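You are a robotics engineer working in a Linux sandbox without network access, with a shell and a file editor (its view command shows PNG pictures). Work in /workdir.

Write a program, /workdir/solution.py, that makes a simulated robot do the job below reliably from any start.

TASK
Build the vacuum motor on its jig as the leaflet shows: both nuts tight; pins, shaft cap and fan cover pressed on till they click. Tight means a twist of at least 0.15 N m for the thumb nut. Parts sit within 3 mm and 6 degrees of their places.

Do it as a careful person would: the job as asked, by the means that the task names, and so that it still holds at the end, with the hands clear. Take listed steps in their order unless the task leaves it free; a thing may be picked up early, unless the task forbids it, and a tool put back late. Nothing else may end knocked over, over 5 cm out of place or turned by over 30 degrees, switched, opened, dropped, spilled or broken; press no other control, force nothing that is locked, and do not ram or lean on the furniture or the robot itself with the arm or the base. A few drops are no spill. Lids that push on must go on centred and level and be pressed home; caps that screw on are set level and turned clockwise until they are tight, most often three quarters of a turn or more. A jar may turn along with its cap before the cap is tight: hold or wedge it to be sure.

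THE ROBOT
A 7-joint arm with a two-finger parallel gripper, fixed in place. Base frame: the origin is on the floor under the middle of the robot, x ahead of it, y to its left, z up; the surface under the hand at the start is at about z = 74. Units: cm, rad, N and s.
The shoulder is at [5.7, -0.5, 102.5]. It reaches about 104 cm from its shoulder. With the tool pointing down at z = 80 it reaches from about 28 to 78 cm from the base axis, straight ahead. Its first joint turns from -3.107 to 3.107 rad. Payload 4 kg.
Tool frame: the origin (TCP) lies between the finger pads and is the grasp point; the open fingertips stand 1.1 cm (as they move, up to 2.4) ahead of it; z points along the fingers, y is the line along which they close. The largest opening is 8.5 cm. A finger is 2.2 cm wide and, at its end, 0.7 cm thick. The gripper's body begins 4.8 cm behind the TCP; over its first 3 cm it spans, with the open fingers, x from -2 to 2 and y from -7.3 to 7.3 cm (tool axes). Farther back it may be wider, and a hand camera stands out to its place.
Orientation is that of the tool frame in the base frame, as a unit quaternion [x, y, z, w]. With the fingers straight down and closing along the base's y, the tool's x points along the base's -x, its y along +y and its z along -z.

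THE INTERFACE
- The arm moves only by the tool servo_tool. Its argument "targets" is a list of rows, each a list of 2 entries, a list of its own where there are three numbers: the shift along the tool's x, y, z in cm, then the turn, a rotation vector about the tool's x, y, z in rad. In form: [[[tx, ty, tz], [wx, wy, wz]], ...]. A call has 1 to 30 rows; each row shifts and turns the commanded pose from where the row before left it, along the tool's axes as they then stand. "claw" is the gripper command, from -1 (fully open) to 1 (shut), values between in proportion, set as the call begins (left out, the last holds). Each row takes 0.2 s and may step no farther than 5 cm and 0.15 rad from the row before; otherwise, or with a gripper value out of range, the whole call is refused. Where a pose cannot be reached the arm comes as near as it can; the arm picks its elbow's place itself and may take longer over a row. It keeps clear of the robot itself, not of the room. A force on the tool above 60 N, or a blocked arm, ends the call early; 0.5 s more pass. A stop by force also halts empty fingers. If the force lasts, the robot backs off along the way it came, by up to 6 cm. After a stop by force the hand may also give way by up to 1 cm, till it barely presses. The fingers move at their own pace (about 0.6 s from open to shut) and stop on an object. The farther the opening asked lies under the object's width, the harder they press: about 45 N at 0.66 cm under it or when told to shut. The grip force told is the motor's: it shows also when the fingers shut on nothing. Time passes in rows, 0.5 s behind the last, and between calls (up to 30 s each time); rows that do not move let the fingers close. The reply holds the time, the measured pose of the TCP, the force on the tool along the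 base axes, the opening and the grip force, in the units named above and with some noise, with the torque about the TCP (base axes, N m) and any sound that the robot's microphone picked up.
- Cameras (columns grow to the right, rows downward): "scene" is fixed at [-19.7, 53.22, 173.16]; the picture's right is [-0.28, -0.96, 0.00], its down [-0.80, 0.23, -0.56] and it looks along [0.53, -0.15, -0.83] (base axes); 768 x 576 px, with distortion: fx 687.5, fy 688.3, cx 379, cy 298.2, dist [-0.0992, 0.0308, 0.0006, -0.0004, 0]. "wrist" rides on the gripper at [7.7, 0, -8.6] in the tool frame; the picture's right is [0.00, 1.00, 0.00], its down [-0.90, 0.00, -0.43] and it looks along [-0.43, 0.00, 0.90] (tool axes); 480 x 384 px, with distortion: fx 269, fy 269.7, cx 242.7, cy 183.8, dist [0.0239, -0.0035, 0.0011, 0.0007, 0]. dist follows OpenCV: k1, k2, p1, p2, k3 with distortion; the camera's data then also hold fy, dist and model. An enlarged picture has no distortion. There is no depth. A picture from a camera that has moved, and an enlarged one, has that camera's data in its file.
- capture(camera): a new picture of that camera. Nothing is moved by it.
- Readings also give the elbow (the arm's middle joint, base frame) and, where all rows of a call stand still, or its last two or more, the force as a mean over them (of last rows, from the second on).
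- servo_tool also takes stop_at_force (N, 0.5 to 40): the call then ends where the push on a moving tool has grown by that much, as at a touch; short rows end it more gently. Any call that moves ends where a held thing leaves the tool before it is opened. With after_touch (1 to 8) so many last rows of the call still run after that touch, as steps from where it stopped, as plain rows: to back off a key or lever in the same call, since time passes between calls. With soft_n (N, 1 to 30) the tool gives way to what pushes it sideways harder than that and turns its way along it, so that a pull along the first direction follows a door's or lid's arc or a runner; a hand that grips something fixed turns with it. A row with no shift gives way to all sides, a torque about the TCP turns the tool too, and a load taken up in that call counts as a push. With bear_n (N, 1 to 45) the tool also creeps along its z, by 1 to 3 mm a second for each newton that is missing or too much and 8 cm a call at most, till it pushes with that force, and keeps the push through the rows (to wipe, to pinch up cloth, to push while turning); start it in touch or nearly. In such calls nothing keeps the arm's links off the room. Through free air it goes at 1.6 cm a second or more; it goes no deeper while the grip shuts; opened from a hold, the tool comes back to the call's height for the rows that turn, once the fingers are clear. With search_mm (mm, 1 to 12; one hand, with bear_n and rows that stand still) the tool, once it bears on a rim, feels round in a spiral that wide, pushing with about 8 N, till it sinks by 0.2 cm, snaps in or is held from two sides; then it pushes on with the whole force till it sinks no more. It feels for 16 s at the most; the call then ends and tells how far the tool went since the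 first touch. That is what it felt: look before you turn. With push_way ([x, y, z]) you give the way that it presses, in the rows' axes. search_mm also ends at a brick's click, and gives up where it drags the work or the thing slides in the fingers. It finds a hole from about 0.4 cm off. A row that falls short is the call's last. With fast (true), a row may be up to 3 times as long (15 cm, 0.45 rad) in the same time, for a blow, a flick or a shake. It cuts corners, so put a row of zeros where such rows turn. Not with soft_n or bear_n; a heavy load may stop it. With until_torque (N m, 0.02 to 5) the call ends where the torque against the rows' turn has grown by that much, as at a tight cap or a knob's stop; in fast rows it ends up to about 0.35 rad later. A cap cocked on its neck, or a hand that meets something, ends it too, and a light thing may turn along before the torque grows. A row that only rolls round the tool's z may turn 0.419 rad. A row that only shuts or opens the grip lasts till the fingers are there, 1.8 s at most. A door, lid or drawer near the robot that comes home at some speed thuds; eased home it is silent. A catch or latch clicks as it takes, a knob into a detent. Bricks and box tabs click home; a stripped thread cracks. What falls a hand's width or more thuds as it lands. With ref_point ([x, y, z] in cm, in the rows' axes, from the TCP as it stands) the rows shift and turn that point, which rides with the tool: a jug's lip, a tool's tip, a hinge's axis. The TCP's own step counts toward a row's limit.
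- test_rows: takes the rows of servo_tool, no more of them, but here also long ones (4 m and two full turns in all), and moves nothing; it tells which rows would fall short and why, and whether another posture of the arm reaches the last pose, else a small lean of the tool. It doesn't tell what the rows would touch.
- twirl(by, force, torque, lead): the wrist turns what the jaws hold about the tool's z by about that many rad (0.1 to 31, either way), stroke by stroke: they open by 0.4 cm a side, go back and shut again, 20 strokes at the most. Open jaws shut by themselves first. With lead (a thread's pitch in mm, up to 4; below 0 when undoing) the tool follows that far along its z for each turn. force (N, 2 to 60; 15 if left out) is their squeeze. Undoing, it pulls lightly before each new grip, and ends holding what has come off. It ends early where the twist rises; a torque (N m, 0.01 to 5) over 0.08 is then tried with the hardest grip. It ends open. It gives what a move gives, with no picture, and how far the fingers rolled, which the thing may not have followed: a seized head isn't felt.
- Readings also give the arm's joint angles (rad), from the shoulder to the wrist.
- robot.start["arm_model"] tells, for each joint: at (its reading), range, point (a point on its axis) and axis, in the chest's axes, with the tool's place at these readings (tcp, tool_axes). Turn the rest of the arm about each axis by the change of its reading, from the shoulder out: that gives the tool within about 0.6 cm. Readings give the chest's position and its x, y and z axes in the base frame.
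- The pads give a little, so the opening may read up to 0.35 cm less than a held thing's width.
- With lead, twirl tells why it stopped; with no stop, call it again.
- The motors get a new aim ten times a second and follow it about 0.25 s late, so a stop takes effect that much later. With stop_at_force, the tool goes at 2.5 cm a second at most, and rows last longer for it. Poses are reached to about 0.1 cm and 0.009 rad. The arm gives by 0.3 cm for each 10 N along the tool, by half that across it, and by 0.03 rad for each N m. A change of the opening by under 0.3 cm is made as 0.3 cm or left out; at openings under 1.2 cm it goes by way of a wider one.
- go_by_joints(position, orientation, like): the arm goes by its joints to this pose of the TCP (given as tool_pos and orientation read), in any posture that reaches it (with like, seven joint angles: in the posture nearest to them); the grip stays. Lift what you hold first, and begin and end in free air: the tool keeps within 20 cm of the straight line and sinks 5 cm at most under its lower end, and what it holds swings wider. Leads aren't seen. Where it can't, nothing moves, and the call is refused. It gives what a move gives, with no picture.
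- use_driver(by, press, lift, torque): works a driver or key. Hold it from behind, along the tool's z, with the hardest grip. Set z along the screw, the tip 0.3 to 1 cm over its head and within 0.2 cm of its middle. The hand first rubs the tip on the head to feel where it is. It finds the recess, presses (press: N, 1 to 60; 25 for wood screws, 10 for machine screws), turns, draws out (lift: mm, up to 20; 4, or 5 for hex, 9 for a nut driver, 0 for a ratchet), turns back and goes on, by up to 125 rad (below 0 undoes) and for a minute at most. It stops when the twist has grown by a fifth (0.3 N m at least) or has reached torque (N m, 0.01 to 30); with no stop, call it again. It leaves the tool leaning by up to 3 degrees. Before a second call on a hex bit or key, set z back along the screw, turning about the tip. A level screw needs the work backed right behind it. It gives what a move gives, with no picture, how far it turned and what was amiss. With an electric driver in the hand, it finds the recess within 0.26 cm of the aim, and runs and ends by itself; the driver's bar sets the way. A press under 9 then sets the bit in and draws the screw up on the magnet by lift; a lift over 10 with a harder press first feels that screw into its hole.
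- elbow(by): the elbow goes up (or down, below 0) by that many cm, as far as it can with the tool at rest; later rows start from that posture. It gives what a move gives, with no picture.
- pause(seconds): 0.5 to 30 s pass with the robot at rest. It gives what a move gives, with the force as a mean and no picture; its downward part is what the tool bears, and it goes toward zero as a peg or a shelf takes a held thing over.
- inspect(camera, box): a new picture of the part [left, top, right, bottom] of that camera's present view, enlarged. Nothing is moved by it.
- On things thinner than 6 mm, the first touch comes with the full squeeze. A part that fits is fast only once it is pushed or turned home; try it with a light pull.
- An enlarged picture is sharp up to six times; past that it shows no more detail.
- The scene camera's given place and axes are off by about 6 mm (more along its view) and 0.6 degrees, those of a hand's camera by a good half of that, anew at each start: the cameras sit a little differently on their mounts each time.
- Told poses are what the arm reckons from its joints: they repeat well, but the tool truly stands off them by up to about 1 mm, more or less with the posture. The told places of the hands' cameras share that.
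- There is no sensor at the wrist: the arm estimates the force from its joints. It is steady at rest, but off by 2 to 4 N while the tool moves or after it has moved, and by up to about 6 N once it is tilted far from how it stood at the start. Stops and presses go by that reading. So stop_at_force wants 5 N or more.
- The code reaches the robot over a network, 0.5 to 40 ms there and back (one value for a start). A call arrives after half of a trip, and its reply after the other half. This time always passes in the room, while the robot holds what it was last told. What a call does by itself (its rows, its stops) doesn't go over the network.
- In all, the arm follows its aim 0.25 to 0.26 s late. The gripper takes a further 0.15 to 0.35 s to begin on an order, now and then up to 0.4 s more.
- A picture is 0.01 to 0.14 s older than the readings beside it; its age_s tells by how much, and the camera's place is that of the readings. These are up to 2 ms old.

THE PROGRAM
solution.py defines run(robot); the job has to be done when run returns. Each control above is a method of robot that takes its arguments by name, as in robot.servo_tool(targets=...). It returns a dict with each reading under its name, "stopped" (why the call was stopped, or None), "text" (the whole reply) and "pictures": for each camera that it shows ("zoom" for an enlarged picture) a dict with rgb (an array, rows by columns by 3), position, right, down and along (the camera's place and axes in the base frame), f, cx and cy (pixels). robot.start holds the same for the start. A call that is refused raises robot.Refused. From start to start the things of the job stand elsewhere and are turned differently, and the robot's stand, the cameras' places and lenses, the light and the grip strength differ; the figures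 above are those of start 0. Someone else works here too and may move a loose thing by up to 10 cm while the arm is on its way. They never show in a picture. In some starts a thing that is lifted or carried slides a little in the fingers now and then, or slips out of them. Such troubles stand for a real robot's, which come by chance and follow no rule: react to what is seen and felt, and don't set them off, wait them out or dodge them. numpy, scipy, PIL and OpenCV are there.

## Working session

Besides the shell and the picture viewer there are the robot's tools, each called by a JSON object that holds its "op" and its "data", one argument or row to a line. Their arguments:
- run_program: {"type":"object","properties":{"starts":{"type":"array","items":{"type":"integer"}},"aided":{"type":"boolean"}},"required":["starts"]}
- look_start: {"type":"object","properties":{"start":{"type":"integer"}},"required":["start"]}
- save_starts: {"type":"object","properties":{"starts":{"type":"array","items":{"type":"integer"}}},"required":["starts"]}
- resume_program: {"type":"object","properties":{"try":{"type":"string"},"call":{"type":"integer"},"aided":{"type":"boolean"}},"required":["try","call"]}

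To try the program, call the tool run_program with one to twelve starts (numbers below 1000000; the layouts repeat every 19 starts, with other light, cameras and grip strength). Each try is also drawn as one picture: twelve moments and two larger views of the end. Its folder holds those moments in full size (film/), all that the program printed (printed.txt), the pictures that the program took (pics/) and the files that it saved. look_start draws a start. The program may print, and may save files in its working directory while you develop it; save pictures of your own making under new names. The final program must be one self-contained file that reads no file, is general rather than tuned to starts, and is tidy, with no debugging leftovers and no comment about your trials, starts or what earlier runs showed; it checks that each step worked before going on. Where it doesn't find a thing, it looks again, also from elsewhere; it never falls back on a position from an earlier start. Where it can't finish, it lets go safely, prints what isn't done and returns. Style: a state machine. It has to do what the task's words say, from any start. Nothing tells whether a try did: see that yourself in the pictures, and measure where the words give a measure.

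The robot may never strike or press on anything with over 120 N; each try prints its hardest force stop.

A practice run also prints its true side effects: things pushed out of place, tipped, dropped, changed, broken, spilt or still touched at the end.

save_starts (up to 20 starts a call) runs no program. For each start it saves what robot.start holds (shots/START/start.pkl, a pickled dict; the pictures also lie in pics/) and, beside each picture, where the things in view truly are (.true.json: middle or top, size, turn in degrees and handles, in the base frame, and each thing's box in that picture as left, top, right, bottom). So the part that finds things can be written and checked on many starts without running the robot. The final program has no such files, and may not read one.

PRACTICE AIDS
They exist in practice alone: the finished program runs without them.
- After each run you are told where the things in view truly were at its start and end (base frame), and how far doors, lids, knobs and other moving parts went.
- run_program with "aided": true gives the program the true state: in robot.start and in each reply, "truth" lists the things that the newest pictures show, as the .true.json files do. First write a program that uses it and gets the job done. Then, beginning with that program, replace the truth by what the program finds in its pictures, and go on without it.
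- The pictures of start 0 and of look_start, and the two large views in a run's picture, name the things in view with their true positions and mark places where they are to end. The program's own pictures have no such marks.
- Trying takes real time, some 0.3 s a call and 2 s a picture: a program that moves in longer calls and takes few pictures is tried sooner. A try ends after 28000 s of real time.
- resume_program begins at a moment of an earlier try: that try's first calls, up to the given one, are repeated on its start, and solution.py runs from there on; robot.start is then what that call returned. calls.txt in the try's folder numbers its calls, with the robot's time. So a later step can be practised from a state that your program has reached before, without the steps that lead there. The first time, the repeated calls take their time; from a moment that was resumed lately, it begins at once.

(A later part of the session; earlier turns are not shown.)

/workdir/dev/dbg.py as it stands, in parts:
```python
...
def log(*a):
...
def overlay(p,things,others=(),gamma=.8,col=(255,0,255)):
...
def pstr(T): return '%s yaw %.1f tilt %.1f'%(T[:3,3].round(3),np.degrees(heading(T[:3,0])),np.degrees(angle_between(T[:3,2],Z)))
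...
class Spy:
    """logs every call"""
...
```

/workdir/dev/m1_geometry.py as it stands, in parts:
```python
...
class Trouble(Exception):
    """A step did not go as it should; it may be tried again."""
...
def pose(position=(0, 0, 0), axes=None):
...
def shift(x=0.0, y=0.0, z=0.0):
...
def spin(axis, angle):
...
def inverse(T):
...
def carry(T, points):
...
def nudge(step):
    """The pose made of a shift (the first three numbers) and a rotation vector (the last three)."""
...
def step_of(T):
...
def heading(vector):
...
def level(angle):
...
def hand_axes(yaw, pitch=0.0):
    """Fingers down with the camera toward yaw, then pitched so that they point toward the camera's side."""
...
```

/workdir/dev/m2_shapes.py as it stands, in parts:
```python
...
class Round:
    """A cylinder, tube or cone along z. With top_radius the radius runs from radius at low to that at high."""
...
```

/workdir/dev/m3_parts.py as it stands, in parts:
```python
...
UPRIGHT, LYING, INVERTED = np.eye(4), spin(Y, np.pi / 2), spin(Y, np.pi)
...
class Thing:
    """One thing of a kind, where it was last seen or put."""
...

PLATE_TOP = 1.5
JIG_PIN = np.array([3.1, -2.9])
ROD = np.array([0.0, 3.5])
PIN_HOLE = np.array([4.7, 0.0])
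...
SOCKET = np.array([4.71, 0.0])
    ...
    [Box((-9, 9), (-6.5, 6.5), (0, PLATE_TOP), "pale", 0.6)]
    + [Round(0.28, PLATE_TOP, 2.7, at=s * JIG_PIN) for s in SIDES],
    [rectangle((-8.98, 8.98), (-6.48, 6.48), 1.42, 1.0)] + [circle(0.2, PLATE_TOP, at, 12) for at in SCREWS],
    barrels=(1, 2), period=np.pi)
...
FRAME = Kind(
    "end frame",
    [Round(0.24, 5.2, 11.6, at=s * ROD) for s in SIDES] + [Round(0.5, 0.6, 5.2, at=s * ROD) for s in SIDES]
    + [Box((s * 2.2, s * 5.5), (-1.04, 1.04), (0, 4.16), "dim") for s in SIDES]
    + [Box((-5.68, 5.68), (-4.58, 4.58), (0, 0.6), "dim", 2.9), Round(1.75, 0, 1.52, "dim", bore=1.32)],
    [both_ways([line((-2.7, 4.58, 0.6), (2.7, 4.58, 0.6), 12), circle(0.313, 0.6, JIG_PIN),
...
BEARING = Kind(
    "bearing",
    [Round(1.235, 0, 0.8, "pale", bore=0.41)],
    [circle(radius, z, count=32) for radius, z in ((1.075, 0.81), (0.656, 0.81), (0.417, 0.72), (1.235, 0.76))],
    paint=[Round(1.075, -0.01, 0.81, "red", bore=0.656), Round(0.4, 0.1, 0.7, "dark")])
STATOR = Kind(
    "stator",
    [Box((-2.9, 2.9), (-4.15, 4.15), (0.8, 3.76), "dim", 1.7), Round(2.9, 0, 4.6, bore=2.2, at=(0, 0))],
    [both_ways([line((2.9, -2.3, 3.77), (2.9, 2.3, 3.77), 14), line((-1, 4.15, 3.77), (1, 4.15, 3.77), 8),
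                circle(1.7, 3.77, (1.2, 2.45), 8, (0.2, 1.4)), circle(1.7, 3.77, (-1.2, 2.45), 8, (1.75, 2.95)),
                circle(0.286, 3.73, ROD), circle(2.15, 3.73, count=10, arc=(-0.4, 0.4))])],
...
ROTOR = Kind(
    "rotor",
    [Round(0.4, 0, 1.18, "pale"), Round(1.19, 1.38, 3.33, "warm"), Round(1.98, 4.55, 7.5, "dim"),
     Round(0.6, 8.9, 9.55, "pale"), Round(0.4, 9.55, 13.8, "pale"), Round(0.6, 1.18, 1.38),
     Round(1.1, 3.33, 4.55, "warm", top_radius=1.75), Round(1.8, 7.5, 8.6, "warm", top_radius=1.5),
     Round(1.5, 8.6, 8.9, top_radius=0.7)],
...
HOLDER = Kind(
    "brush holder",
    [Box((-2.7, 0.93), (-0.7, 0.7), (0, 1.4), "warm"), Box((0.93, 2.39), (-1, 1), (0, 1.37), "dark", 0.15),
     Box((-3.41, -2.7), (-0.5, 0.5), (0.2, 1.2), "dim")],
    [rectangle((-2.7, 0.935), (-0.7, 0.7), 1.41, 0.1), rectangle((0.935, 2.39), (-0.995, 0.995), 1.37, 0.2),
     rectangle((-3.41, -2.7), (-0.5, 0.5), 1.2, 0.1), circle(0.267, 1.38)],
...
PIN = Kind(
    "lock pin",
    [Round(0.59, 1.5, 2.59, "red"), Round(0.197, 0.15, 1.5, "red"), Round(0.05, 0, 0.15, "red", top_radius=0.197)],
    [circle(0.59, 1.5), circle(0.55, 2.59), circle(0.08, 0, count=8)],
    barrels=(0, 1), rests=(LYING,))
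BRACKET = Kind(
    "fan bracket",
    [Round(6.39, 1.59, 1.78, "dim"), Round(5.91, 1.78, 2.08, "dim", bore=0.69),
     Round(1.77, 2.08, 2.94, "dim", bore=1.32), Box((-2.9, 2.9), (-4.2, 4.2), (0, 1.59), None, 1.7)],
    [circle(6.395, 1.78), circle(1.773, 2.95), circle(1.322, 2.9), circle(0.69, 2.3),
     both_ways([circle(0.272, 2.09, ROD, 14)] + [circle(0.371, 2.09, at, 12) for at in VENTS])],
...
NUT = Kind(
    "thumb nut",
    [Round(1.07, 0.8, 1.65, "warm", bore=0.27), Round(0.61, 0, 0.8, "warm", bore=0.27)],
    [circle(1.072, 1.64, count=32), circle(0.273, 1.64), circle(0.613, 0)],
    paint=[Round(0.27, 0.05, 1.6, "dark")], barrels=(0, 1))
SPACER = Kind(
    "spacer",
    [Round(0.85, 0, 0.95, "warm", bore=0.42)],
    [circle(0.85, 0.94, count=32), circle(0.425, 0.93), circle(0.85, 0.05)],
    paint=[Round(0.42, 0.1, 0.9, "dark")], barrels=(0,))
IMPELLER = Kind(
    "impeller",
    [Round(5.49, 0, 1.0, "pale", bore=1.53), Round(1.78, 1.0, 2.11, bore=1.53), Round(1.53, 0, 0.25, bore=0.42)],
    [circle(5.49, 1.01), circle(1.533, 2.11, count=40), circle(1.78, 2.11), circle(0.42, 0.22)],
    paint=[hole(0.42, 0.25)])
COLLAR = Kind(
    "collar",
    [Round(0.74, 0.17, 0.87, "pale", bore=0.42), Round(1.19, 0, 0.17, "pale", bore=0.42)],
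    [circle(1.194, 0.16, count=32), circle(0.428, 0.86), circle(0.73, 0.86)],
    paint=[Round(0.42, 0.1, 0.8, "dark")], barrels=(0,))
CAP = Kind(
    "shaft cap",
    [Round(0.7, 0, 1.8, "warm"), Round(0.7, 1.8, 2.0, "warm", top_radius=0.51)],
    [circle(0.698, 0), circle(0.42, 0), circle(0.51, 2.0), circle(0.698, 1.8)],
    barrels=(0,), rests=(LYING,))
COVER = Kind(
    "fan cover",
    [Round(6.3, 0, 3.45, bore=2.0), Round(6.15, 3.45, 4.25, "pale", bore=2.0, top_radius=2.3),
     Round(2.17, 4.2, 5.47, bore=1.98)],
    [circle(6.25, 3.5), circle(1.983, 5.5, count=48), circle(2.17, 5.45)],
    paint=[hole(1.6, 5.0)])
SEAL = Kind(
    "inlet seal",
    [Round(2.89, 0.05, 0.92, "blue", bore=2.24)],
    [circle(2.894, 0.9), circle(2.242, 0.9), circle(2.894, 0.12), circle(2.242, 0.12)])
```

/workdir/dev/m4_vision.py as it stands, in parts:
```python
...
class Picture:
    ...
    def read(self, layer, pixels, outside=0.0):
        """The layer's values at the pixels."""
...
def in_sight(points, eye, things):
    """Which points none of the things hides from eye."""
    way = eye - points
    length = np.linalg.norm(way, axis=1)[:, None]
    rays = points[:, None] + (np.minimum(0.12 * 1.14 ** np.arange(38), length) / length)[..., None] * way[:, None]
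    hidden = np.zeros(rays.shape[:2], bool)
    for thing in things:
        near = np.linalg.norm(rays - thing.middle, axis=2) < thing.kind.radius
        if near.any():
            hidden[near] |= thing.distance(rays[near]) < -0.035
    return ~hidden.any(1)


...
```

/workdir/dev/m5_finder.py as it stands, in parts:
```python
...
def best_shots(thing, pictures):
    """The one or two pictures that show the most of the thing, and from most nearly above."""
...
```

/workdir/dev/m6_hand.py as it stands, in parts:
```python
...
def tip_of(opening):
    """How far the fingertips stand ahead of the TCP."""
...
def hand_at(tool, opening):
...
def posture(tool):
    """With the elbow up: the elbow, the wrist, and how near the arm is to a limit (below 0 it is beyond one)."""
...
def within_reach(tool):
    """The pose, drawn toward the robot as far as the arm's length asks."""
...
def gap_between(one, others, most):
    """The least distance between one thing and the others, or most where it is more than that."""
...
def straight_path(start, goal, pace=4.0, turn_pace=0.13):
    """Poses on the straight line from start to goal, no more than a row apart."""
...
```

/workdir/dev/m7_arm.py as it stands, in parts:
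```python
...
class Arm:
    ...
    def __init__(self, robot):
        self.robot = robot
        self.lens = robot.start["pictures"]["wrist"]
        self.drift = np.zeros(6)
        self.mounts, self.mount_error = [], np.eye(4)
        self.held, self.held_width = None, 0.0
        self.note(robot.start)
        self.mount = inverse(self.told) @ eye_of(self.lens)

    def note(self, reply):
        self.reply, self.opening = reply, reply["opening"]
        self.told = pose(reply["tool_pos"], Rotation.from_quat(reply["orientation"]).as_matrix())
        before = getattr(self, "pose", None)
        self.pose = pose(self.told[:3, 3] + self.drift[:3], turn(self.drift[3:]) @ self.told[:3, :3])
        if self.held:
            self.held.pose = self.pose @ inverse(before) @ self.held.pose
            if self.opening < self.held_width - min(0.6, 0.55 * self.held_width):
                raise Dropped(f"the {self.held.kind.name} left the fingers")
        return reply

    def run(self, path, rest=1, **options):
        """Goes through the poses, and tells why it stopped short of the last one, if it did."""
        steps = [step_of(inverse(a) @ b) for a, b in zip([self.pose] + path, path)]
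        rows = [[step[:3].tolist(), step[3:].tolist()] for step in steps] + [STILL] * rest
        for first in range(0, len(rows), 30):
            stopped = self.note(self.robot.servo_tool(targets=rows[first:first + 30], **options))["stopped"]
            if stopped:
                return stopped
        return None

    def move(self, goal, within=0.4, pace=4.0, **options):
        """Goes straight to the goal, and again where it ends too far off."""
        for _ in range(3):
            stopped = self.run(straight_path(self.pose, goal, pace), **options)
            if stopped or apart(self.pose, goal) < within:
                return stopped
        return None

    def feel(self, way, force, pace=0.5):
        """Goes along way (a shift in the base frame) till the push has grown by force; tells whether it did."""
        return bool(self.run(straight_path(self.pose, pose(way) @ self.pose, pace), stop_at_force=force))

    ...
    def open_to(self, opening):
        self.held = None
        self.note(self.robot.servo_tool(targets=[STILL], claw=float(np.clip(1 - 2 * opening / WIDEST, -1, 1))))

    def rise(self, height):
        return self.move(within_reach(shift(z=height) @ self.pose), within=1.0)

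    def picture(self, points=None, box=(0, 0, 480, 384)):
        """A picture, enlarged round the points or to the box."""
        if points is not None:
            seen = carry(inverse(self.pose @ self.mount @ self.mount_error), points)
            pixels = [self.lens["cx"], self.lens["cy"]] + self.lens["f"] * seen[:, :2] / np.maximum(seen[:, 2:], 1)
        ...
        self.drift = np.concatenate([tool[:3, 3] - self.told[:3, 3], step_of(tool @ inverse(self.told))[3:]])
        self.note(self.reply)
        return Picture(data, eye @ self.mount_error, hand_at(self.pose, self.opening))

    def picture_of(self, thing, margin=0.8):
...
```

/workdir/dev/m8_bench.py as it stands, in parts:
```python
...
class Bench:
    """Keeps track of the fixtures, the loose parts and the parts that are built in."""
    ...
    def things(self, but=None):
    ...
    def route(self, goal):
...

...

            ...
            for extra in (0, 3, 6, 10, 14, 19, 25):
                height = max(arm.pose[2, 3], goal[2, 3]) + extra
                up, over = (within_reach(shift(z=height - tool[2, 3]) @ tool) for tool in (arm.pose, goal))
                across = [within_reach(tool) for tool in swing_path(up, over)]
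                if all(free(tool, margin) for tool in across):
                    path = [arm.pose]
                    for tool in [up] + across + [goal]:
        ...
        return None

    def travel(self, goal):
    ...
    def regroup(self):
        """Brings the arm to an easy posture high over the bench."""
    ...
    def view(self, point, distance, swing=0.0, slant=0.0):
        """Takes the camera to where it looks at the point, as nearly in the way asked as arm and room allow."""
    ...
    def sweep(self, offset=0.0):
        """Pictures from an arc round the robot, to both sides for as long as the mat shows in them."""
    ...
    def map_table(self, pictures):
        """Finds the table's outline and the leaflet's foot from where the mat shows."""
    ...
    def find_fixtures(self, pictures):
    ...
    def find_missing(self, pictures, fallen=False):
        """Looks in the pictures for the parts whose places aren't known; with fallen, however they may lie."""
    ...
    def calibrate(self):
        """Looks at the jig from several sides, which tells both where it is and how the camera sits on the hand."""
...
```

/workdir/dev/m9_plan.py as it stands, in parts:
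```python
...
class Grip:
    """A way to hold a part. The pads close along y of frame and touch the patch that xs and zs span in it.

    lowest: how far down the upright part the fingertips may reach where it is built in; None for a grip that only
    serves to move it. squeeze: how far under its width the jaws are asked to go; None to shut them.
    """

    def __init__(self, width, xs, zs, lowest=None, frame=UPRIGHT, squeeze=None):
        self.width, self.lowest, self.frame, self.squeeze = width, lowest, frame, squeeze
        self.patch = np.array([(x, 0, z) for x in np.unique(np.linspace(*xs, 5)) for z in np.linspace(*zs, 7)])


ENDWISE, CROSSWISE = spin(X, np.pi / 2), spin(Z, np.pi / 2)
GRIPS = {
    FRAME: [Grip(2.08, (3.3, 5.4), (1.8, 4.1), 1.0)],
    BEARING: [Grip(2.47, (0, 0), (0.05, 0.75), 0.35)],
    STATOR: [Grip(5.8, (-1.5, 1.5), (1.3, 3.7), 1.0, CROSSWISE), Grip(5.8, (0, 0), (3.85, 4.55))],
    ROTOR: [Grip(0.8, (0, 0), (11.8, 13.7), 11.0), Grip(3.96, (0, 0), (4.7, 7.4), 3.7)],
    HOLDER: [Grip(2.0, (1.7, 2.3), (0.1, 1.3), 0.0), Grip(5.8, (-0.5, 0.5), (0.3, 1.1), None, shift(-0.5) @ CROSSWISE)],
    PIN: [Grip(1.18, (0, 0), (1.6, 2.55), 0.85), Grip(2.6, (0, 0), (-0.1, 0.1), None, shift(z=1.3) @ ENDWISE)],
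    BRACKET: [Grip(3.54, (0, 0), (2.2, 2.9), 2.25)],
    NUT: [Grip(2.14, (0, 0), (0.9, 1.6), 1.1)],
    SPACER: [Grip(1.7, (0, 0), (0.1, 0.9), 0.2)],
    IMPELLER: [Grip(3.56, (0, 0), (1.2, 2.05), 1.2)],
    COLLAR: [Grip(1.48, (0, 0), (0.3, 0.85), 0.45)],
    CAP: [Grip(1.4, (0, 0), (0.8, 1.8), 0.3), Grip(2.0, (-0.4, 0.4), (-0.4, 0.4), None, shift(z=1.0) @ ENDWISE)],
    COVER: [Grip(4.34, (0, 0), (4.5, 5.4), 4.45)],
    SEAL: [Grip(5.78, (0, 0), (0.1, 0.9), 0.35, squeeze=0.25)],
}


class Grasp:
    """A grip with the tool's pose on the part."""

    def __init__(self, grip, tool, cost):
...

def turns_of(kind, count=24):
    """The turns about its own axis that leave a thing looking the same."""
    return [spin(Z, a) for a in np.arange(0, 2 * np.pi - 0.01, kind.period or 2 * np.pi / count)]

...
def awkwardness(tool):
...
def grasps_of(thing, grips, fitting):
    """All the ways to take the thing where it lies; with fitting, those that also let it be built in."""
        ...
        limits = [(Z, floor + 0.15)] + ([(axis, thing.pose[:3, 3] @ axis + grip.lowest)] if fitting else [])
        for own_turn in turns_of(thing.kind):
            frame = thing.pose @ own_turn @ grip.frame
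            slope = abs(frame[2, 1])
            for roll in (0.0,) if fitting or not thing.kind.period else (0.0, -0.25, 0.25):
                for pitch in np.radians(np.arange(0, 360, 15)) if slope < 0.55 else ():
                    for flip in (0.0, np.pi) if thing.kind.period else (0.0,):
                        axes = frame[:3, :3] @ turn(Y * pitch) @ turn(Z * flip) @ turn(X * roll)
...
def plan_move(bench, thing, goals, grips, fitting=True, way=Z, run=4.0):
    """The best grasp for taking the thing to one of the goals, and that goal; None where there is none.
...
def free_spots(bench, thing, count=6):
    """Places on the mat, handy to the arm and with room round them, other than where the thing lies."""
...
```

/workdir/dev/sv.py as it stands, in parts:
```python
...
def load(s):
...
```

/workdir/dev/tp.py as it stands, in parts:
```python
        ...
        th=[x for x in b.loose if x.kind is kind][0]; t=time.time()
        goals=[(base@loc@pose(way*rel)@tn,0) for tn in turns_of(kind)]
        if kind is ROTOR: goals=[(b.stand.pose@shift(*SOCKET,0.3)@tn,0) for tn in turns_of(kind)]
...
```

```bash
cd /workdir/dev; python3 - <<'E'
from tp import *
b=pickle.load(open('/tmp/bench0.pkl','rb'))
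print(pstr(b.leaflet.pose),pstr(b.jig.pose))
for th in b.loose:
    if th.kind in(HOLDER,BRACKET):
        print(th.kind.name,pstr(th.pose))
        G=sorted(grasps_of(th,GRIPS[th.kind][:1],True),key=lambda g:g.cost+awkwardness(th.pose@g.tool))
        for g in G[:4]:
            T=th.pose@g.tool; h=hand_at(T,g.opening)
            print(pstr(T),round(posture(T)[2],2),[(o.kind.name,round(gap_between(h,[o],1),2)) for o in b.things() if gap_between(h,[o],1)<1])
E
```

```text
[65.   47.75 74.  ] yaw -51.3 tilt 60.0 [46.138 35.294 73.986] yaw 134.7 tilt 0.0
fan bracket [23.107 70.463 74.001] yaw 99.7 tilt 0.0
[23.107 70.463 78.54 ] yaw 99.7 tilt 180.0 -0.02 [('fan bracket', np.float64(0.3))]
[23.107 70.463 78.54 ] yaw 99.7 tilt 180.0 -0.02 [('fan bracket', np.float64(0.3))]
[23.084 70.596 78.75 ] yaw 99.7 tilt 165.0 0.7 [('fan bracket', np.float64(0.3))]
[23.084 70.596 78.75 ] yaw 99.7 tilt 165.0 0.7 [('fan bracket', np.float64(0.3))]
brush holder [29.402 32.455 73.992] yaw 56.7 tilt 0.0
[30.501 34.127 76.604] yaw 56.7 tilt 180.0 1.33 [('end frame', np.float64(0.73)), ('brush holder', np.float64(0.5))]
[30.522 34.158 76.765] yaw 56.7 tilt 165.0 0.97 [('end frame', np.float64(0.73)), ('brush holder', np.float64(0.5))]
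[30.48  34.095 76.765] yaw 56.7 tilt 165.0 0.52 [('end frame', np.float64(0.98)), ('brush holder', np.float64(0.5))]
[30.82  34.611 76.796] yaw 56.7 tilt 150.0 0.57 [('end frame', np.float64(0.72)), ('brush holder', np.float64(0.5))]
brush holder [48.254 46.771 73.992] yaw -140.2 tilt 0.0
[46.718 45.491 76.554] yaw 39.8 tilt 180.0 0.94 [('jig', np.float64(-0.2)), ('brush holder', np.float64(0.5))]
[46.747 45.515 76.765] yaw 39.8 tilt 165.0 0.34 [('jig', np.float64(-0.7)), ('brush holder', np.float64(0.5))]
[46.689 45.467 76.765] yaw 39.8 tilt 165.0 1.42 [('jig', np.float64(0.18)), ('brush holder', np.float64(0.5))]
[47.163 45.862 76.796] yaw 39.8 tilt 150.0 -0.44 [('jig', np.float64(-0.17)), ('brush holder', np.float64(0.5))]
```

```bash
cd /workdir/dev; python3 - <<'E'
s=open('m9_plan.py').read()
s=s.replace('''def __init__(self, width, xs, zs, lowest=None, frame=UPRIGHT, squeeze=None):
        self.width, self.lowest, self.frame, self.squeeze = width, lowest, frame, squeeze
''','''def __init__(self, width, xs, zs, lowest=None, frame=UPRIGHT, squeeze=None, flat=False):
        self.width, self.lowest, self.frame, self.squeeze, self.flat = width, lowest, frame, squeeze, flat
''').replace('''None to shut them.
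''','''None to shut them.
    flat: the pads meet faces that lie one way only, not a cylinder round the part's axis.
''')
a=s.index('GRIPS = {'); b=s.index('class Grasp:')
s=s[:a]+'''GRIPS = {
    FRAME: [Grip(2.08, (3.3, 5.4), (1.8, 4.1), 1.0, flat=True)],
    BEARING: [Grip(2.47, (0, 0), (0.05, 0.75), 0.27)],
    STATOR: [Grip(5.8, (-1.5, 1.5), (1.3, 3.7), 1.0, CROSSWISE, flat=True), Grip(5.8, (0, 0), (3.85, 4.55), flat=True)],
    ROTOR: [Grip(0.8, (0, 0), (11.8, 13.7), 11.0), Grip(3.96, (0, 0), (4.7, 7.4), 3.7)],
    HOLDER: [Grip(2.0, (1.7, 2.3), (0.1, 1.3), 0.0, flat=True), Grip(1.4, (-1.2, -0.4), (0.1, 1.3), flat=True),
             Grip(1.4, (-2.6, -1.8), (0.1, 1.3), flat=True),
             Grip(5.8, (-0.5, 0.5), (0.3, 1.1), None, shift(-0.5) @ CROSSWISE, flat=True)],
    PIN: [Grip(1.18, (0, 0), (1.6, 2.55), 0.85), Grip(2.6, (0, 0), (-0.1, 0.1), None, shift(z=1.3) @ ENDWISE)],
    BRACKET: [Grip(3.54, (0, 0), (2.2, 2.9), 2.25)],
    NUT: [Grip(2.14, (0, 0), (0.9, 1.6), 1.1)],
    SPACER: [Grip(1.7, (0, 0), (0.1, 0.9), 0.2)],
    IMPELLER: [Grip(3.56, (0, 0), (1.2, 2.05), 1.2)],
    COLLAR: [Grip(1.48, (0, 0), (0.3, 0.85), 0.45)],
    CAP: [Grip(1.4, (0, 0), (0.8, 1.8), 0.3), Grip(2.0, (-0.4, 0.4), (-0.4, 0.4), None, shift(z=1.0) @ ENDWISE)],
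    COVER: [Grip(4.34, (0, 0), (4.5, 5.4), 4.45)],
    SEAL: [Grip(5.78, (0, 0), (0.1, 0.9), 0.35, squeeze=0.25)],
}


'''+s[b:]
s=s.replace('''def turns_of(kind, count=24):
    """The turns about its own axis that leave a thing looking the same."""
    return [spin(Z, a) for a in np.arange(0, 2 * np.pi - 0.01, kind.period or 2 * np.pi / count)]''','''def turns_of(period):
    """The turns about z by multiples of the period, or in small steps all round where there is none."""
    return [spin(Z, angle) for angle in np.arange(0, 2 * np.pi - 0.01, period or np.pi / 12)]''')
s=s.replace("for own_turn in turns_of(thing.kind):","for own_turn in turns_of(thing.kind.period * grip.flat):").replace("if fitting or not thing.kind.period else","if fitting or not grip.flat else").replace("(0.0, np.pi) if thing.kind.period else","(0.0, np.pi) if grip.flat else")
open('m9_plan.py','w').write(s)
E
sed -i 's/turns_of(kind)/turns_of(kind.period)/' tp.py
cat > ma_build.py <<'E'
from m9_plan import *


# ---------------------------------------------------------------- the leaflet's steps

class Step:
    """One part to build in. place is its pose on the end frame, and way the side from which it comes, in its own axes.

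    entry: how far from its place it meets the work. release: how far from its place the fingers let it go.
    finish: what is done to it after that, "press" or "screw".
    """

    def __init__(self, name, kind, place, entry, release=0.0, way=Z, finish=None):
        self.name, self.kind, self.place, self.entry, self.release = name, kind, place, entry, release
        self.way, self.finish = way, finish


HALF_TURN = spin(Z, np.pi)
STEPS = [
    Step("end frame", FRAME, shift(), 1.2),
    Step("lower bearing", BEARING, shift(z=0.8), 0.72, 0.55),
    Step("stator", STATOR, shift(z=4.4), 6.5),
    Step("rotor", ROTOR, shift(z=0.55), 8.5),
    Step("first brush holder", HOLDER, shift(*PIN_HOLE, 2.35), 4.2, way=X),
    Step("second brush holder", HOLDER, HALF_TURN @ shift(*PIN_HOLE, 2.35), 4.2, way=X),
    Step("first lock pin", PIN, shift(*PIN_HOLE, 2.66), 1.5, 0.8, finish="press"),
    Step("second lock pin", PIN, shift(*-PIN_HOLE, 2.66), 1.5, 0.8, finish="press"),
    Step("fan bracket", BRACKET, shift(z=8.2), 4.6),
    Step("upper bearing", BEARING, shift(z=10.5), 3.9, 0.5),
    Step("first thumb nut", NUT, shift(*ROD, 10.29), 1.4, finish="screw"),
    Step("second thumb nut", NUT, shift(*-ROD, 10.29), 1.4, finish="screw"),
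    Step("spacer", SPACER, shift(z=11.3), 3.1),
    Step("impeller", IMPELLER, shift(z=12.3), 2.1),
    Step("collar", COLLAR, shift(z=12.55), 1.85, 1.5),
    Step("shaft cap", CAP, shift(z=13.42), 1.0, finish="press"),
    Step("fan cover", COVER, shift(z=9.8), 5.0, finish="press"),
    Step("inlet seal", SEAL, shift(z=14.05), 1.25),
]
ON_TABLE = np.array([1.0, 1.0, 0.1, 0.0, 0.0, 0.4])
IN_HAND = np.array([0.2, 0.04, 0.2, 0.01, 0.04, 0.02])


class Worker:
    """The skills that the steps are made of."""

    def __init__(self, arm, bench):
        self.arm, self.bench, self.grasp = arm, bench, None

    def locate(self, thing):
        """Looks at a loose part from close by."""
        arm, bench = self.arm, self.bench
        bench.view(thing.middle, 19 + 1.2 * thing.kind.radius)
        picture = arm.picture_of(thing, 1.5)
        thing.pose, borne = fit(thing, [picture], ON_TABLE * 0.4, bench.things())
        return borne

    def take(self, thing, grasp):
        arm, bench = self.arm, self.bench
        bench.travel(within_reach(shift(z=4.0) @ thing.pose @ grasp.tool))
        arm.open_to(grasp.opening)
        thing.pose, borne = fit(thing, [arm.picture_of(thing)], ON_TABLE * 0.15, bench.things())
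        goal = thing.pose @ grasp.tool
        if arm.move(shift(z=1.5) @ goal, within=0.5, stop_at_force=15) or arm.move(goal, 0.08, 0.5, stop_at_force=12):
            raise Trouble(f"the fingers met something on their way to the {thing.kind.name}")
        grip = grasp.grip
        arm.open_to(grip.width - grip.squeeze if grip.squeeze else 0.0)
        if abs(arm.opening - grip.width + 0.1) > 0.4:
            raise Trouble(f"the fingers did not get the {thing.kind.name}")
        touch = carry(inverse(arm.pose) @ thing.pose @ grip.frame, grip.patch).mean(0)
        arm.held, arm.held_width, self.grasp = thing, grip.width, grasp
        arm.rise(3.0)
        self.look_in_hand()

    def look_in_hand(self):
        arm, thing = self.arm, self.arm.held
        picture = arm.picture_of(thing, 0.5)
        about = arm.pose @ shift(z=tip_of(arm.held_width) - 0.6)
        thing.pose, borne = fit(thing, [picture], IN_HAND, about=about)
        return borne

    def tool_for(self, place):
        """The tool's pose that has the held part at that place."""
        return place @ inverse(self.arm.held.pose) @ self.arm.pose

    def bring(self, goal, way, entry, release):
        """Takes the held part over its goal and in, to within release of it; tells how far from the goal it ends."""
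        arm, thing = self.arm, self.arm.held

        def tool(height):
            return self.tool_for(pose(way * height) @ goal)

        def height():
            return (thing.pose[:3, 3] - goal[:3, 3]) @ way

        self.bench.travel(tool(entry + 2.0))
        self.look_in_hand()
        arm.move(tool(entry + 1.0), pace=0.6)
        arm.picture_of(thing)
        arm.move(tool(entry + 0.35), within=0.05, pace=0.35)
        end = release or -0.4
        stopped = arm.run(straight_path(arm.pose, tool(end), 0.3), stop_at_force=10)
        return height()

    def let_go(self, back):
        arm = self.arm
        arm.open_to(self.grasp.let_go)
        arm.move(within_reach(pose(back) @ arm.pose), within=1.0, pace=1.5)

    def examine(self, thing, spread=(0.2, 0.2, 0.3, 0.02, 0.02, 0.03)):
        """Looks at a part on the jig from two sides."""
        pictures, top = [], thing.middle
        for swing in (-0.9, 0.9):
            self.bench.view(top, 19 + thing.kind.radius, swing, 0.45)
            pictures.append(self.arm.picture_of(thing))
        thing.pose, borne = fit(thing, pictures, np.array(spread), self.bench.things())
        return borne
E
cat >> dbg.py <<'E'
import ma_build as MA
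from ma_build import *
_fit=V.fit; SHOT=[0]; SPY=[None]
def spyfit(thing,pictures,spread,others=(),about=None,**k):
    r=_fit(thing,pictures,spread,others,about,**k); SHOT[0]+=1; n='f%04d_%02d'%(SPY[0].n if SPY[0] else 0,SHOT[0]%100)
    ab=pose(thing.middle) if about is None else about
    log('FIT',n,thing.kind.name,'step',step_of(inverse(ab)@r[0]@inverse(thing.pose)@ab),'borne %.2f'%r[1],pstr(r[0]))
    os.makedirs('fits',exist_ok=True)
    cv2.imwrite('fits/%s.png'%n,np.hstack([overlay(p,[Thing(thing.kind,r[0])],[o for o in others if o is not thing]) for p in pictures]))
    pickle.dump((thing,pictures,spread,others,about),open('fits/%s.pkl'%n,'wb'))
    return r
MA.fit=spyfit
def save(obj,tag):
    arm=obj.arm; r=arm.robot; arm.robot=None
    pickle.dump((obj,r.n),open('state_%s_%d.pkl'%(tag,r.n),'wb')); arm.robot=r; log('SAVED',tag,r.n)
def restore(robot,f):
    obj,n=pickle.load(open(f,'rb')); obj.arm.robot=SPY[0]=Spy(robot,n); return obj
E
cat > ../solution.py <<'E'
import sys; sys.path.insert(0,'/workdir/dev')
from dbg import *
def run(robot):
    SPY[0]=Spy(robot); arm=Arm(SPY[0]); b=Bench(arm); w=Worker(arm,b)
    b.regroup()
    pics=b.sweep()
    b.find_fixtures(pics); b.calibrate()
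    for p in pics: p.eye=p.eye@arm.mount_error
    pickle.dump(pics,open('sweep.pkl','wb'))
    b.stand.pose,_=fit(b.stand,best_shots(b.stand,pics),ON_TABLE*.5,b.things())
    b.find_missing(pics); b.map_table(pics)
    log(pstr(b.jig.pose),step_of(arm.mount_error),[k.name for k in b.missing])
    save(w,'survey')
    # touch jig and table with closed tips
    arm.open_to(0)
    for P in (carry(b.jig.pose,[0,0,1.5]),carry(b.jig.pose,[-16,2,0])):
        P=P if P[2]>75 else free_spots(b,b.loose[-1])[0][0]
        b.travel(pose(P+Z*(tip_of(0)+1.5),hand_axes(heading(P-SHOULDER))))
        arm.feel(-3*Z,8,.2); arm.picture(); log('TOUCH',arm.pose[:3,3]-Z*tip_of(0),arm.reply['wrist_force']); arm.rise(3)
    arm.open_to(8.5)
    save(w,'touch')
    st=STEPS[0]; th=[t for t in b.loose if t.kind is st.kind][0]
    w.locate(th)
    base=b.jig.pose@shift(z=PLATE_TOP)
    g,goal=plan_move(b,th,[(base@st.place@t,0) for t in turns_of(th.kind.period)],GRIPS[th.kind][:1],True,st.way,st.entry+1)
    w.take(th,g)
    log('HEIGHT',w.bring(goal,Z,st.entry,st.release))
    w.let_go(4*Z); b.loose.remove(th); b.built.append(th)
    w.examine(th); log('REL',pstr(inverse(goal)@th.pose))
    save(w,'s0')
E
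```

```text
(no output)
```

{"op": "run_program", "data": {
  "starts": [0],
  "aided": true
}}

```text
start 0: the program ran to its end; ended at 161 s after 102 calls; force stops 0; side effects: none; picture: runs/010_start0/film.png
truly, at the start (base frame, cm): end frame middle [25.2, 42.9, 79.8], turned -14.0 degrees; wound stator middle [13.8, 56.0, 76.3], turned -139.0 degrees; wound rotor middle [55.9, 0.4, 76.0], turned -8.0 degrees; fan bracket middle [23.2, 70.0, 75.5], turned -80.0 degrees; shaft spacer middle [35.6, 48.5, 74.5], turned -54.0 degrees; fan impeller middle [40.8, 56.9, 75.0], turned -44.0 degrees; flanged collar middle [48.6, 22.7, 74.5], turned -15.0 degrees; inlet seal middle [54.6, 43.1, 74.5], turned 122.0 degrees; motor bearing middle [35.4, 21.6, 74.4], turned 52.0 degrees; brush holder middle [29.1, 31.4, 74.7], turned 56.0 degrees; motor bearing middle [67.5, -3.2, 74.4], turned 170.0 degrees; brush holder middle [48.9, 46.7, 74.7], turned -140.0 degrees; shaft cap middle [62.3, 38.0, 74.7], turned 169.0 degrees; fan cover middle [80.7, 10.7, 76.7], turned -14.0 degrees; lock pin middle [67.4, 5.3, 74.6], turned -108.0 degrees; lock pin middle [54.7, 48.3, 74.6], turned 79.0 degrees
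truly, at the end (base frame, cm): end frame middle [46.3, 35.0, 81.2], turned -45.0 degrees; wound stator middle [13.8, 56.0, 76.3], turned -139.0 degrees; wound rotor middle [55.9, 0.4, 76.0], turned -8.0 degrees; fan bracket middle [23.2, 70.0, 75.5], turned -80.0 degrees; shaft spacer middle [35.6, 48.5, 74.5], turned -54.0 degrees; fan impeller middle [40.8, 56.9, 75.0], turned -44.0 degrees; flanged collar middle [48.6, 22.7, 74.5], turned -15.0 degrees; inlet seal middle [54.6, 43.1, 74.5], turned 122.0 degrees; motor bearing middle [35.4, 21.6, 74.4], turned 52.0 degrees; brush holder middle [29.1, 31.4, 74.7], turned 56.0 degrees; motor bearing middle [67.5, -3.2, 74.4], turned 170.0 degrees; brush holder middle [48.9, 46.7, 74.7], turned -140.0 degrees; shaft cap middle [62.3, 38.0, 74.7], turned 169.0 degrees; fan cover middle [80.7, 10.7, 76.7], turned -14.0 degrees; lock pin middle [54.7, 48.3, 74.6], turned 79.0 degrees; thumb nut middle [50.4, 11.0, 74.9], turned -92.0 degrees
```

```bash
cd /workdir; sed -n '/yaw/,$p' runs/010_start0/log.txt | cut -c1-260; ls runs/010_start0/fits/*.png
```

```text
[46.389 35.038 73.968] yaw 135.0 tilt 0.0 [ 0.243  0.267 -0.018  0.     0.004 -0.005] []
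SAVED survey 68
#69 servo 1 {'claw': 1.0} t 107.9 [43.17, 39.71, 94.07] F [0.9, 0.8, -0.3] o 0.0 q   {'mean force': [0.94, 0.79, -0.27]}
#70 servo 20  t 112.5 [46.18, 34.98, 79.3] F [1.1, 0.4, -0.5] o 0.0 q   
#71 servo 16 {'stop_at_force': 8} t 115.3 [46.15, 35.01, 77.79] F [-0.1, 1.0, 0.2] o 0.0 q [0.8, 0.8, 0.1, 1.5, -0.1, 0.8, 0.1] stopped in row 11: the force on the tool changed by as much as was asked; the commanded pose now lies on the row's line, as far alon
TOUCH [46.145 35.021 75.389] [-0.1, 1.0, 0.2]
#73 servo 2  t 116.3 [46.13, 35.0, 80.76] F [0.7, 1.3, -0.2] o 0.0 q   
#74 servo 12  t 119.3 [25.52, 55.45, 77.94] F [0.1, 0.7, -0.2] o 0.0 q   
#75 servo 17 {'stop_at_force': 8} t 122.3 [25.51, 55.46, 76.39] F [-0.5, 0.2, -1.0] o 0.0 q [1.2, 0.9, 0.0, 1.3, -0.0, 0.9, 0.0] stopped in row 12: the force on the tool changed by as much as was asked; the commanded pose now lies on the row's line, as far alo
TOUCH [25.53  55.457 73.986] [-0.5, 0.2, -1.0]
#77 servo 2  t 123.3 [25.49, 55.43, 79.37] F [0.3, 0.7, -0.7] o 0.0 q   
#78 servo 1 {'claw': -1.0} t 124.8 [25.48, 55.44, 79.38] F [0.2, 0.7, -0.7] o 8.52 q   {'mean force': [0.2, 0.71, -0.73]}
SAVED touch 78
#79 servo 11  t 127.6 [23.12, 38.0, 98.72] F [-0.8, 0.0, -1.7] o 8.52 q   
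FIT f0080_01 end frame step [-0.002 -0.011  0.002 -0.    -0.     0.   ] borne 0.66 [25.27  42.926 74.014] yaw 165.9 tilt 0.0
#81 servo 18  t 132.0 [29.35, 41.87, 81.59] F [0.3, 1.1, -1.6] o 8.52 q   
#82 servo 1 {'claw': 0.28} t 133.5 [29.37, 41.86, 81.6] F [0.3, 1.1, -1.6] o 3.12 q   {'mean force': [0.24, 1.1, -1.68]}
FIT f0083_02 end frame step [-0.025 -0.014  0.002 -0.     0.    -0.001] borne 0.65 [25.244 42.912 74.015] yaw 165.9 tilt 0.0
#84 servo 2 {'stop_at_force': 15} t 135.4 [29.37, 41.8, 79.07] F [0.4, 0.3, -1.2] o 3.12 q   
#85 servo 4 {'stop_at_force': 12} t 136.7 [29.48, 41.87, 77.63] F [-0.1, 0.2, -1.6] o 3.12 q   
#86 servo 1 {'claw': 1.0} t 138.1 [29.47, 41.88, 77.65] F [0.3, -0.2, -0.5] o 2.12 q   {'mean force': [-0.22, -0.39, -1.18]}
#87 servo 2  t 139.0 [29.44, 41.8, 80.68] F [-0.1, 0.5, -2.5] o 2.12 q   
FIT f0088_03 end frame step [ 0.  0. -0.  0.  0.  0.] borne 0.00 [25.226 42.876 77.02 ] yaw 165.8 tilt 0.2
#89 servo 8  t 141.2 [49.55, 31.98, 82.29] F [0.9, 0.4, -3.6] o 2.12 q   
FIT f0090_04 end frame step [ 0.  0. -0. -0. -0.  0.] borne 0.00 [46.409 35.054 78.615] yaw 135.1 tilt 0.2
#91 servo 3  t 142.4 [49.55, 31.99, 81.31] F [-0.6, -0.2, -2.0] o 2.12 q   
#93 servo 3  t 143.6 [49.44, 31.94, 80.63] F [-0.3, 0.1, -2.0] o 2.12 q   
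#94 servo 2  t 144.6 [49.55, 31.97, 80.64] F [0.1, 0.3, -2.4] o 2.12 q   
#95 servo 2  t 145.5 [49.47, 31.86, 80.67] F [0.3, 0.6, -1.4] o 2.12 q   
#96 servo 8 {'stop_at_force': 10} t 147.6 [49.48, 31.91, 79.04] F [-3.3, -0.8, 4.3] o 2.12 q   
HEIGHT -0.0734624992529973
#97 servo 1 {'claw': 0.39} t 149.6 [49.49, 31.92, 79.05] F [-0.1, 0.1, 0.4] o 2.56 q   {'mean force': [-0.16, 0.04, 0.4]}
#98 servo 4  t 151.0 [49.54, 31.93, 82.81] F [-0.5, 0.2, -1.2] o 2.56 q   
#99 servo 14  t 154.7 [34.19, 37.17, 94.45] F [-0.9, 0.7, -2.8] o 2.56 q   
#101 servo 26  t 160.6 [46.89, 22.52, 94.41] F [-1.1, 1.6, -2.5] o 2.56 q   
FIT f0102_05 end frame step [ 0.034  0.026  0.07  -0.002 -0.     0.004] borne 0.69 [46.396 35.038 75.464] yaw 135.1 tilt 0.0
REL [-0.005 -0.006 -0.004] yaw 0.1 tilt 0.0
SAVED s0 102
runs/010_start0/fits/f0080_01.png
runs/010_start0/fits/f0083_02.png
runs/010_start0/fits/f0088_03.png
runs/010_start0/fits/f0090_04.png
runs/010_start0/fits/f0102_05.png
```

```bash
cd /workdir/dev; python3 - <<'E'
s=open('m3_parts.py').read()
s=s.replace("PLATE_TOP = 1.5","PLATE_TOP = 1.4").replace("(-6.48, 6.48), 1.42, 1.0)","(-6.48, 6.48), 1.34, 1.0)").replace("Round(0.28, PLATE_TOP, 2.7,","Round(0.28, PLATE_TOP, 2.6,")
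open('m3_parts.py','w').write(s)
s=open('m4_vision.py').read()
s=s.replace("np.minimum(0.12 * 1.14 ** np.arange(38), length) / length","np.minimum(0.12 * 1.14 ** np.arange(42), length - 4.0) / length")
open('m4_vision.py','w').write(s)
E
cat > ../solution.py <<'E'
import sys; sys.path.insert(0,'/workdir/dev')
from dbg import *
def run(robot):
    w=restore(robot,'/workdir/runs/010_start0/state_s0_102.pkl'); arm,b=w.arm,w.bench
    rng=np.random.default_rng(1)
    P0=b.jig.middle+Z*22; be=heading(P0-SHOULDER); out,side=level(be),level(be+np.pi/2)
    def err(G,t):
        arm.picture(); d=arm.pose[:3,3]-G[:3,3]; r=step_of(arm.pose@inverse(G))[3:]; log('E',t,np.round([d@out,d@side,d[2]],3),(r*1000).round(1))
    for trial in range(4):
        G=pose(P0+rng.normal(size=3)*2,hand_axes(be+rng.normal()*.8,[0,0,.7,0][trial]))
        b.travel(shift(z=2)@G); err(shift(z=2)@G,'travel')
        for k in range(3):
            A=pose(Z*1.0+side*.4)@G
            arm.run([A]+straight_path(A,G,.4)); err(G,'approach%d'%k)
        for k in range(2):
            D=shift(z=-.6*(k+1))@G
            arm.run(straight_path(arm.pose,D,.3),stop_at_force=10); err(D,'down%d'%k)
E
```

```text
(no output)
```

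{"op": "resume_program", "data": {
  "try": "010_start0",
  "call": 102,
  "aided": true
}}

```text
start 0: the program ran to its end; ended at 203 s after 48 calls; force stops 0; side effects: none; picture: runs/011_start0/film.png
truly, at the start (base frame, cm): end frame middle [25.2, 42.9, 79.8], turned -14.0 degrees; wound stator middle [13.8, 56.0, 76.3], turned -139.0 degrees; wound rotor middle [55.9, 0.4, 76.0], turned -8.0 degrees; fan bracket middle [23.2, 70.0, 75.5], turned -80.0 degrees; shaft spacer middle [35.6, 48.5, 74.5], turned -54.0 degrees; fan impeller middle [40.8, 56.9, 75.0], turned -44.0 degrees; flanged collar middle [48.6, 22.7, 74.5], turned -15.0 degrees; inlet seal middle [54.6, 43.1, 74.5], turned 122.0 degrees; motor bearing middle [35.4, 21.6, 74.4], turned 52.0 degrees; brush holder middle [29.1, 31.4, 74.7], turned 56.0 degrees; motor bearing middle [67.5, -3.2, 74.4], turned 170.0 degrees; brush holder middle [48.9, 46.7, 74.7], turned -140.0 degrees; shaft cap middle [62.3, 38.0, 74.7], turned 169.0 degrees; fan cover middle [80.7, 10.7, 76.7], turned -14.0 degrees; lock pin middle [67.4, 5.3, 74.6], turned -108.0 degrees; lock pin middle [54.7, 48.3, 74.6], turned 79.0 degrees
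truly, at the end (base frame, cm): end frame middle [46.3, 35.0, 81.2], turned -45.0 degrees; wound stator middle [13.8, 56.0, 76.3], turned -139.0 degrees; wound rotor middle [55.9, 0.4, 76.0], turned -8.0 degrees; fan bracket middle [23.2, 70.0, 75.5], turned -80.0 degrees; shaft spacer middle [35.6, 48.5, 74.5], turned -54.0 degrees; fan impeller middle [40.8, 56.9, 75.0], turned -44.0 degrees; flanged collar middle [48.6, 22.7, 74.5], turned -15.0 degrees; inlet seal middle [54.6, 43.1, 74.5], turned 122.0 degrees; motor bearing middle [35.4, 21.6, 74.4], turned 52.0 degrees; brush holder middle [29.1, 31.4, 74.7], turned 56.0 degrees; motor bearing middle [67.5, -3.2, 74.4], turned 170.0 degrees; brush holder middle [48.9, 46.7, 74.7], turned -140.0 degrees; shaft cap middle [62.3, 38.0, 74.7], turned 169.0 degrees; fan cover middle [80.7, 10.7, 76.7], turned -14.0 degrees; lock pin middle [67.4, 5.3, 74.6], turned -108.0 degrees; lock pin middle [54.7, 48.3, 74.6], turned 79.0 degrees
```

```bash
cd /workdir; ls runs | tail -2; grep ^E runs/011*/log.txt; head -3 runs/011*/calls.txt;  tail -2 runs/011*/calls.txt; tail -2 runs/011*/log.txt
```

```text
010_start0
011_start0
E travel [0.046 0.03  0.   ] [ 3.7  2.6 -1. ]
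E approach0 [ 0.018 -0.04   0.059] [ 2.1 -5.1 -0.1]
E approach1 [-0.031  0.055 -0.021] [-4.4  6.5 -0.7]
E approach2 [ 0.054 -0.067  0.064] [ 1.8 -4.4 -0.9]
E down0 [-0.071  0.049 -0.027] [ 1.5 -4.4 -0.6]
E down1 [ 0.011 -0.004 -0.017] [ 4.1  4.1 -0.8]
E travel [-0.001 -0.066 -0.011] [-5.1 -1.5  4.1]
E approach0 [-0.029 -0.031  0.035] [-5.8 -0.9  3. ]
E approach1 [0.1   0.012 0.005] [4.8 4.4 0.9]
E approach2 [-0.077 -0.022 -0.009] [ 1.1 -2.7  0.5]
E down0 [0.017 0.028 0.003] [ 0.9 -2.6  0.4]
E down1 [ 0.028  0.033 -0.002] [ 3.7  5.7 -8.6]
E travel [ 0.001 -0.032  0.022] [-8.8 -0.8  7.6]
E approach0 [-0.033  0.011 -0.031] [-0.1 -2.5 -0.7]
E approach1 [ 0.083 -0.034 -0.041] [ 3.5  5.5 -1. ]
E approach2 [-0.067  0.038  0.039] [ 0.5 -2.2 -0.9]
E down0 [-0.066  0.011 -0.081] [ 0.6 -2.9 -0.6]
E down1 [ 0.052 -0.013 -0.001] [ 0.5 -2.5 -1. ]
E travel [ 0.012 -0.035  0.115] [-4.2  2.7 -1.3]
E approach0 [ 0.012 -0.035 -0.024] [ 3.9  2.5 -1.5]
E approach1 [-0.007  0.023  0.043] [-2.4  2.9  6.9]
E approach2 [0.057 0.011 0.04 ] [ 0.9 -3.8 -1.5]
E down0 [-0.054  0.047 -0.064] [ 0.4 -2.8 -1.4]
E down1 [ 0.031 -0.023 -0.005] [ 0.6 -2.7 -1.3]
1 0.9 s servo_tool
2 9.0 s go_by_joints
3 10.5 s servo_tool
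149 203.2 s servo_tool
150 203.2 s inspect
#149 servo 3 {'stop_at_force': 10} t 203.2 [44.91, 34.71, 95.1] F [-0.7, -0.4, -0.5] o 2.56 q   
E down1 [ 0.031 -0.023 -0.005] [ 0.6 -2.7 -1.3]
```

```bash
cd /workdir/dev; grep -h -A1 'stop_at_force' ../runs/010_start0/calls.txt | head -3; python3 - <<'E'
s=open('m7_arm.py').read()
s=s.replace('''        self.note(robot.start)
''','''        self.pose = self.aim = None
        self.note(robot.start)
''')
s=s.replace('''    def note(self, reply):
        self.reply, self.opening = reply, reply["opening"]
''','''    def note(self, reply, doubt=1.0):
        """Takes in a reply. The pose that the motors aim at is reckoned from the rows; doubt tells how far that
        reckoning gives way to the measured pose, which the joints' friction scatters."""
        before = self.pose
        self.reply, self.opening = reply, reply["opening"]
''').replace('''        before = getattr(self, "pose", None)
''','').replace('''        if self.held:
            self.held.pose''','''        off = step_of(inverse(self.aim) @ self.pose) if doubt < 1 else None
        near = doubt < 1 and np.linalg.norm(off[:3]) < 0.6 and np.linalg.norm(off[3:]) < 0.03
        self.aim = self.aim @ nudge(doubt * off) if near else self.pose
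        if self.held:
            self.held.pose''')
a=s.index('        steps = [step_of(inverse(a)'); b=s.index('    def move(')
s=s[:a]+'''        path = path + path[-1:] * rest
        for first in range(0, len(path), 30):
            part = path[first:first + 30]
            steps = [step_of(inverse(a) @ b) for a, b in zip([self.aim] + part, part)]
            reply = self.robot.servo_tool(targets=[[step[:3].tolist(), step[3:].tolist()] for step in steps], **options)
            self.aim = part[-1]
            if self.note(reply, 1.0 if reply["stopped"] else 0.3)["stopped"]:
                return reply["stopped"]
        return None

'''+s[b:]
s=s.replace("straight_path(self.pose, goal, pace)","straight_path(self.aim, goal, pace)").replace("straight_path(self.pose, pose(way) @ self.pose, pace)","straight_path(self.aim, pose(way) @ self.aim, pace)")
s=s.replace("-1, 1))))\n","-1, 1))), 0.0)\n").replace("self.note(self.reply)","self.note(self.reply, 0.0)").replace("within_reach(shift(z=height) @ self.pose)","within_reach(shift(z=height) @ self.aim)")
open('m7_arm.py','w').write(s)
s=open('m8_bench.py').read()
s=s.replace("path = [arm.pose]","path = [arm.aim]").replace("max(arm.pose[2, 3], goal[2, 3]) + extra","max(arm.aim[2, 3], goal[2, 3]) + extra").replace("for tool in (arm.pose, goal))","for tool in (arm.aim, goal))")
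open('m8_bench.py','w').write(s)
s=open('ma_build.py').read()
s=s.replace('''        arm.move(tool(entry + 1.0), pace=0.6)
        arm.picture_of(thing)
        arm.move(tool(entry + 0.35), within=0.05, pace=0.35)
''','''        arm.move(tool(entry + 1.1), pace=0.6)
        arm.move(tool(entry + 0.4), pace=0.4)
''').replace("straight_path(arm.pose, tool(end)","straight_path(arm.aim, tool(end)").replace("arm.move(goal, 0.08, 0.5,","arm.move(goal, 0.15, 0.5,").replace("pose(back) @ arm.pose","pose(back) @ arm.aim")
s=s.replace('''        touch = carry(inverse(arm.pose) @ thing.pose @ grip.frame, grip.patch).mean(0)
''','''        thing.pose = pose(arm.pose[:3, 1] * (np.median((grasp.tool[:3, 3] - carry(inverse(thing.pose), arm.pose[:3, 3])) @ grasp.tool[:3, 1]) * -1)) @ thing.pose
''')
open('ma_build.py','w').write(s)
E
python3 - <<'E'
s=open('/workdir/dev/ma_build.py').read()
a=s.index("        thing.pose = pose(arm.pose[:3, 1] * (np"); b=s.index("        arm.held, arm.held_width")
s=s[:a]+'''        aside = (inverse(arm.pose) @ thing.pose @ grasp.tool)[1, 3]
        thing.pose = pose(-aside * arm.pose[:3, 1]) @ thing.pose
'''+s[b:]
open('/workdir/dev/ma_build.py','w').write(s)
E
cat >> dbg.py <<'E'
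def doit(w,i,grips=None,rel=None):
    arm,b=w.arm,w.bench; st=STEPS[i]; log('=== STEP',st.name)
    base=b.built[0].pose
    th=sorted([t for t in b.loose if t.kind is st.kind],key=lambda t:np.linalg.norm(t.middle-base[:3,3]))[0]
    arm.open_to(8.5); w.locate(th)
    way=st.place[:3,:3]@st.way
    G=[(base@st.place@pose(st.way*st.release)@t,0) for t in turns_of(th.kind.period)]
    r=plan_move(b,th,G,grips or [g for g in GRIPS[th.kind] if g.lowest is not None][:1],True,st.way,st.entry-st.release+1)
    if r is None:
        fetch(w,th); w.locate(th)
        r=plan_move(b,th,G,grips or [g for g in GRIPS[th.kind] if g.lowest is not None][:1],True,st.way,st.entry-st.release+1)
    g,goal=r; goal=goal@pose(-st.way*st.release); way=goal[:3,:3]@st.way
    w.take(th,g); save(w,'held%d'%i)
    log('HEIGHT',w.bring(goal,way,st.entry,st.release))
    w.let_go(4*Z); b.loose.remove(th); b.built.append(th); th.pose=goal
    w.examine(th); log('REL',pstr(inverse(goal)@th.pose))
    save(w,'s%d'%i); return th
def fetch(w,th,rest=None,goals=None,grips=None,entry=0):
    arm,b=w.arm,w.bench; log('=== FETCH',th.kind.name)
    fitting=rest is not None or goals is not None
    if goals is None: goals=[(pose(p-Z*p[2]+Z*b.floor)@spin(Z,a)@(th.kind.rests[0] if rest is None else rest),c) for p,c in free_spots(b,th) for a in np.arange(12)*np.pi/6]
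    g,goal=plan_move(b,th,goals,grips or GRIPS[th.kind],fitting)
    w.take(th,g); log('HEIGHT',w.bring(goal,Z,entry,0)); w.let_go(4*Z); th.pose=goal
E
cat > ../solution.py <<'E'
import sys; sys.path.insert(0,'/workdir/dev')
from dbg import *
def run(robot):
    w=restore(robot,'/workdir/runs/010_start0/state_s0_102.pkl'); arm,b=w.arm,w.bench; arm.aim=arm.pose
    doit(w,1); doit(w,2)
    th=[t for t in b.loose if t.kind is ROTOR][0]
    w.examine(b.stand,(.3,.3,.1,0,0,.03)); arm.open_to(8.5); w.locate(th)
    fetch(w,th,goals=[(b.stand.pose@shift(*SOCKET,0.1)@t,0) for t in turns_of(0)],grips=GRIPS[ROTOR][1:],entry=3.1)
    w.examine(th,(.2,.2,.5,.04,.04,0)); log('REL',pstr(inverse(b.stand.pose)@th.pose)); save(w,'rotorup')
E
```

```text
(no output)
```

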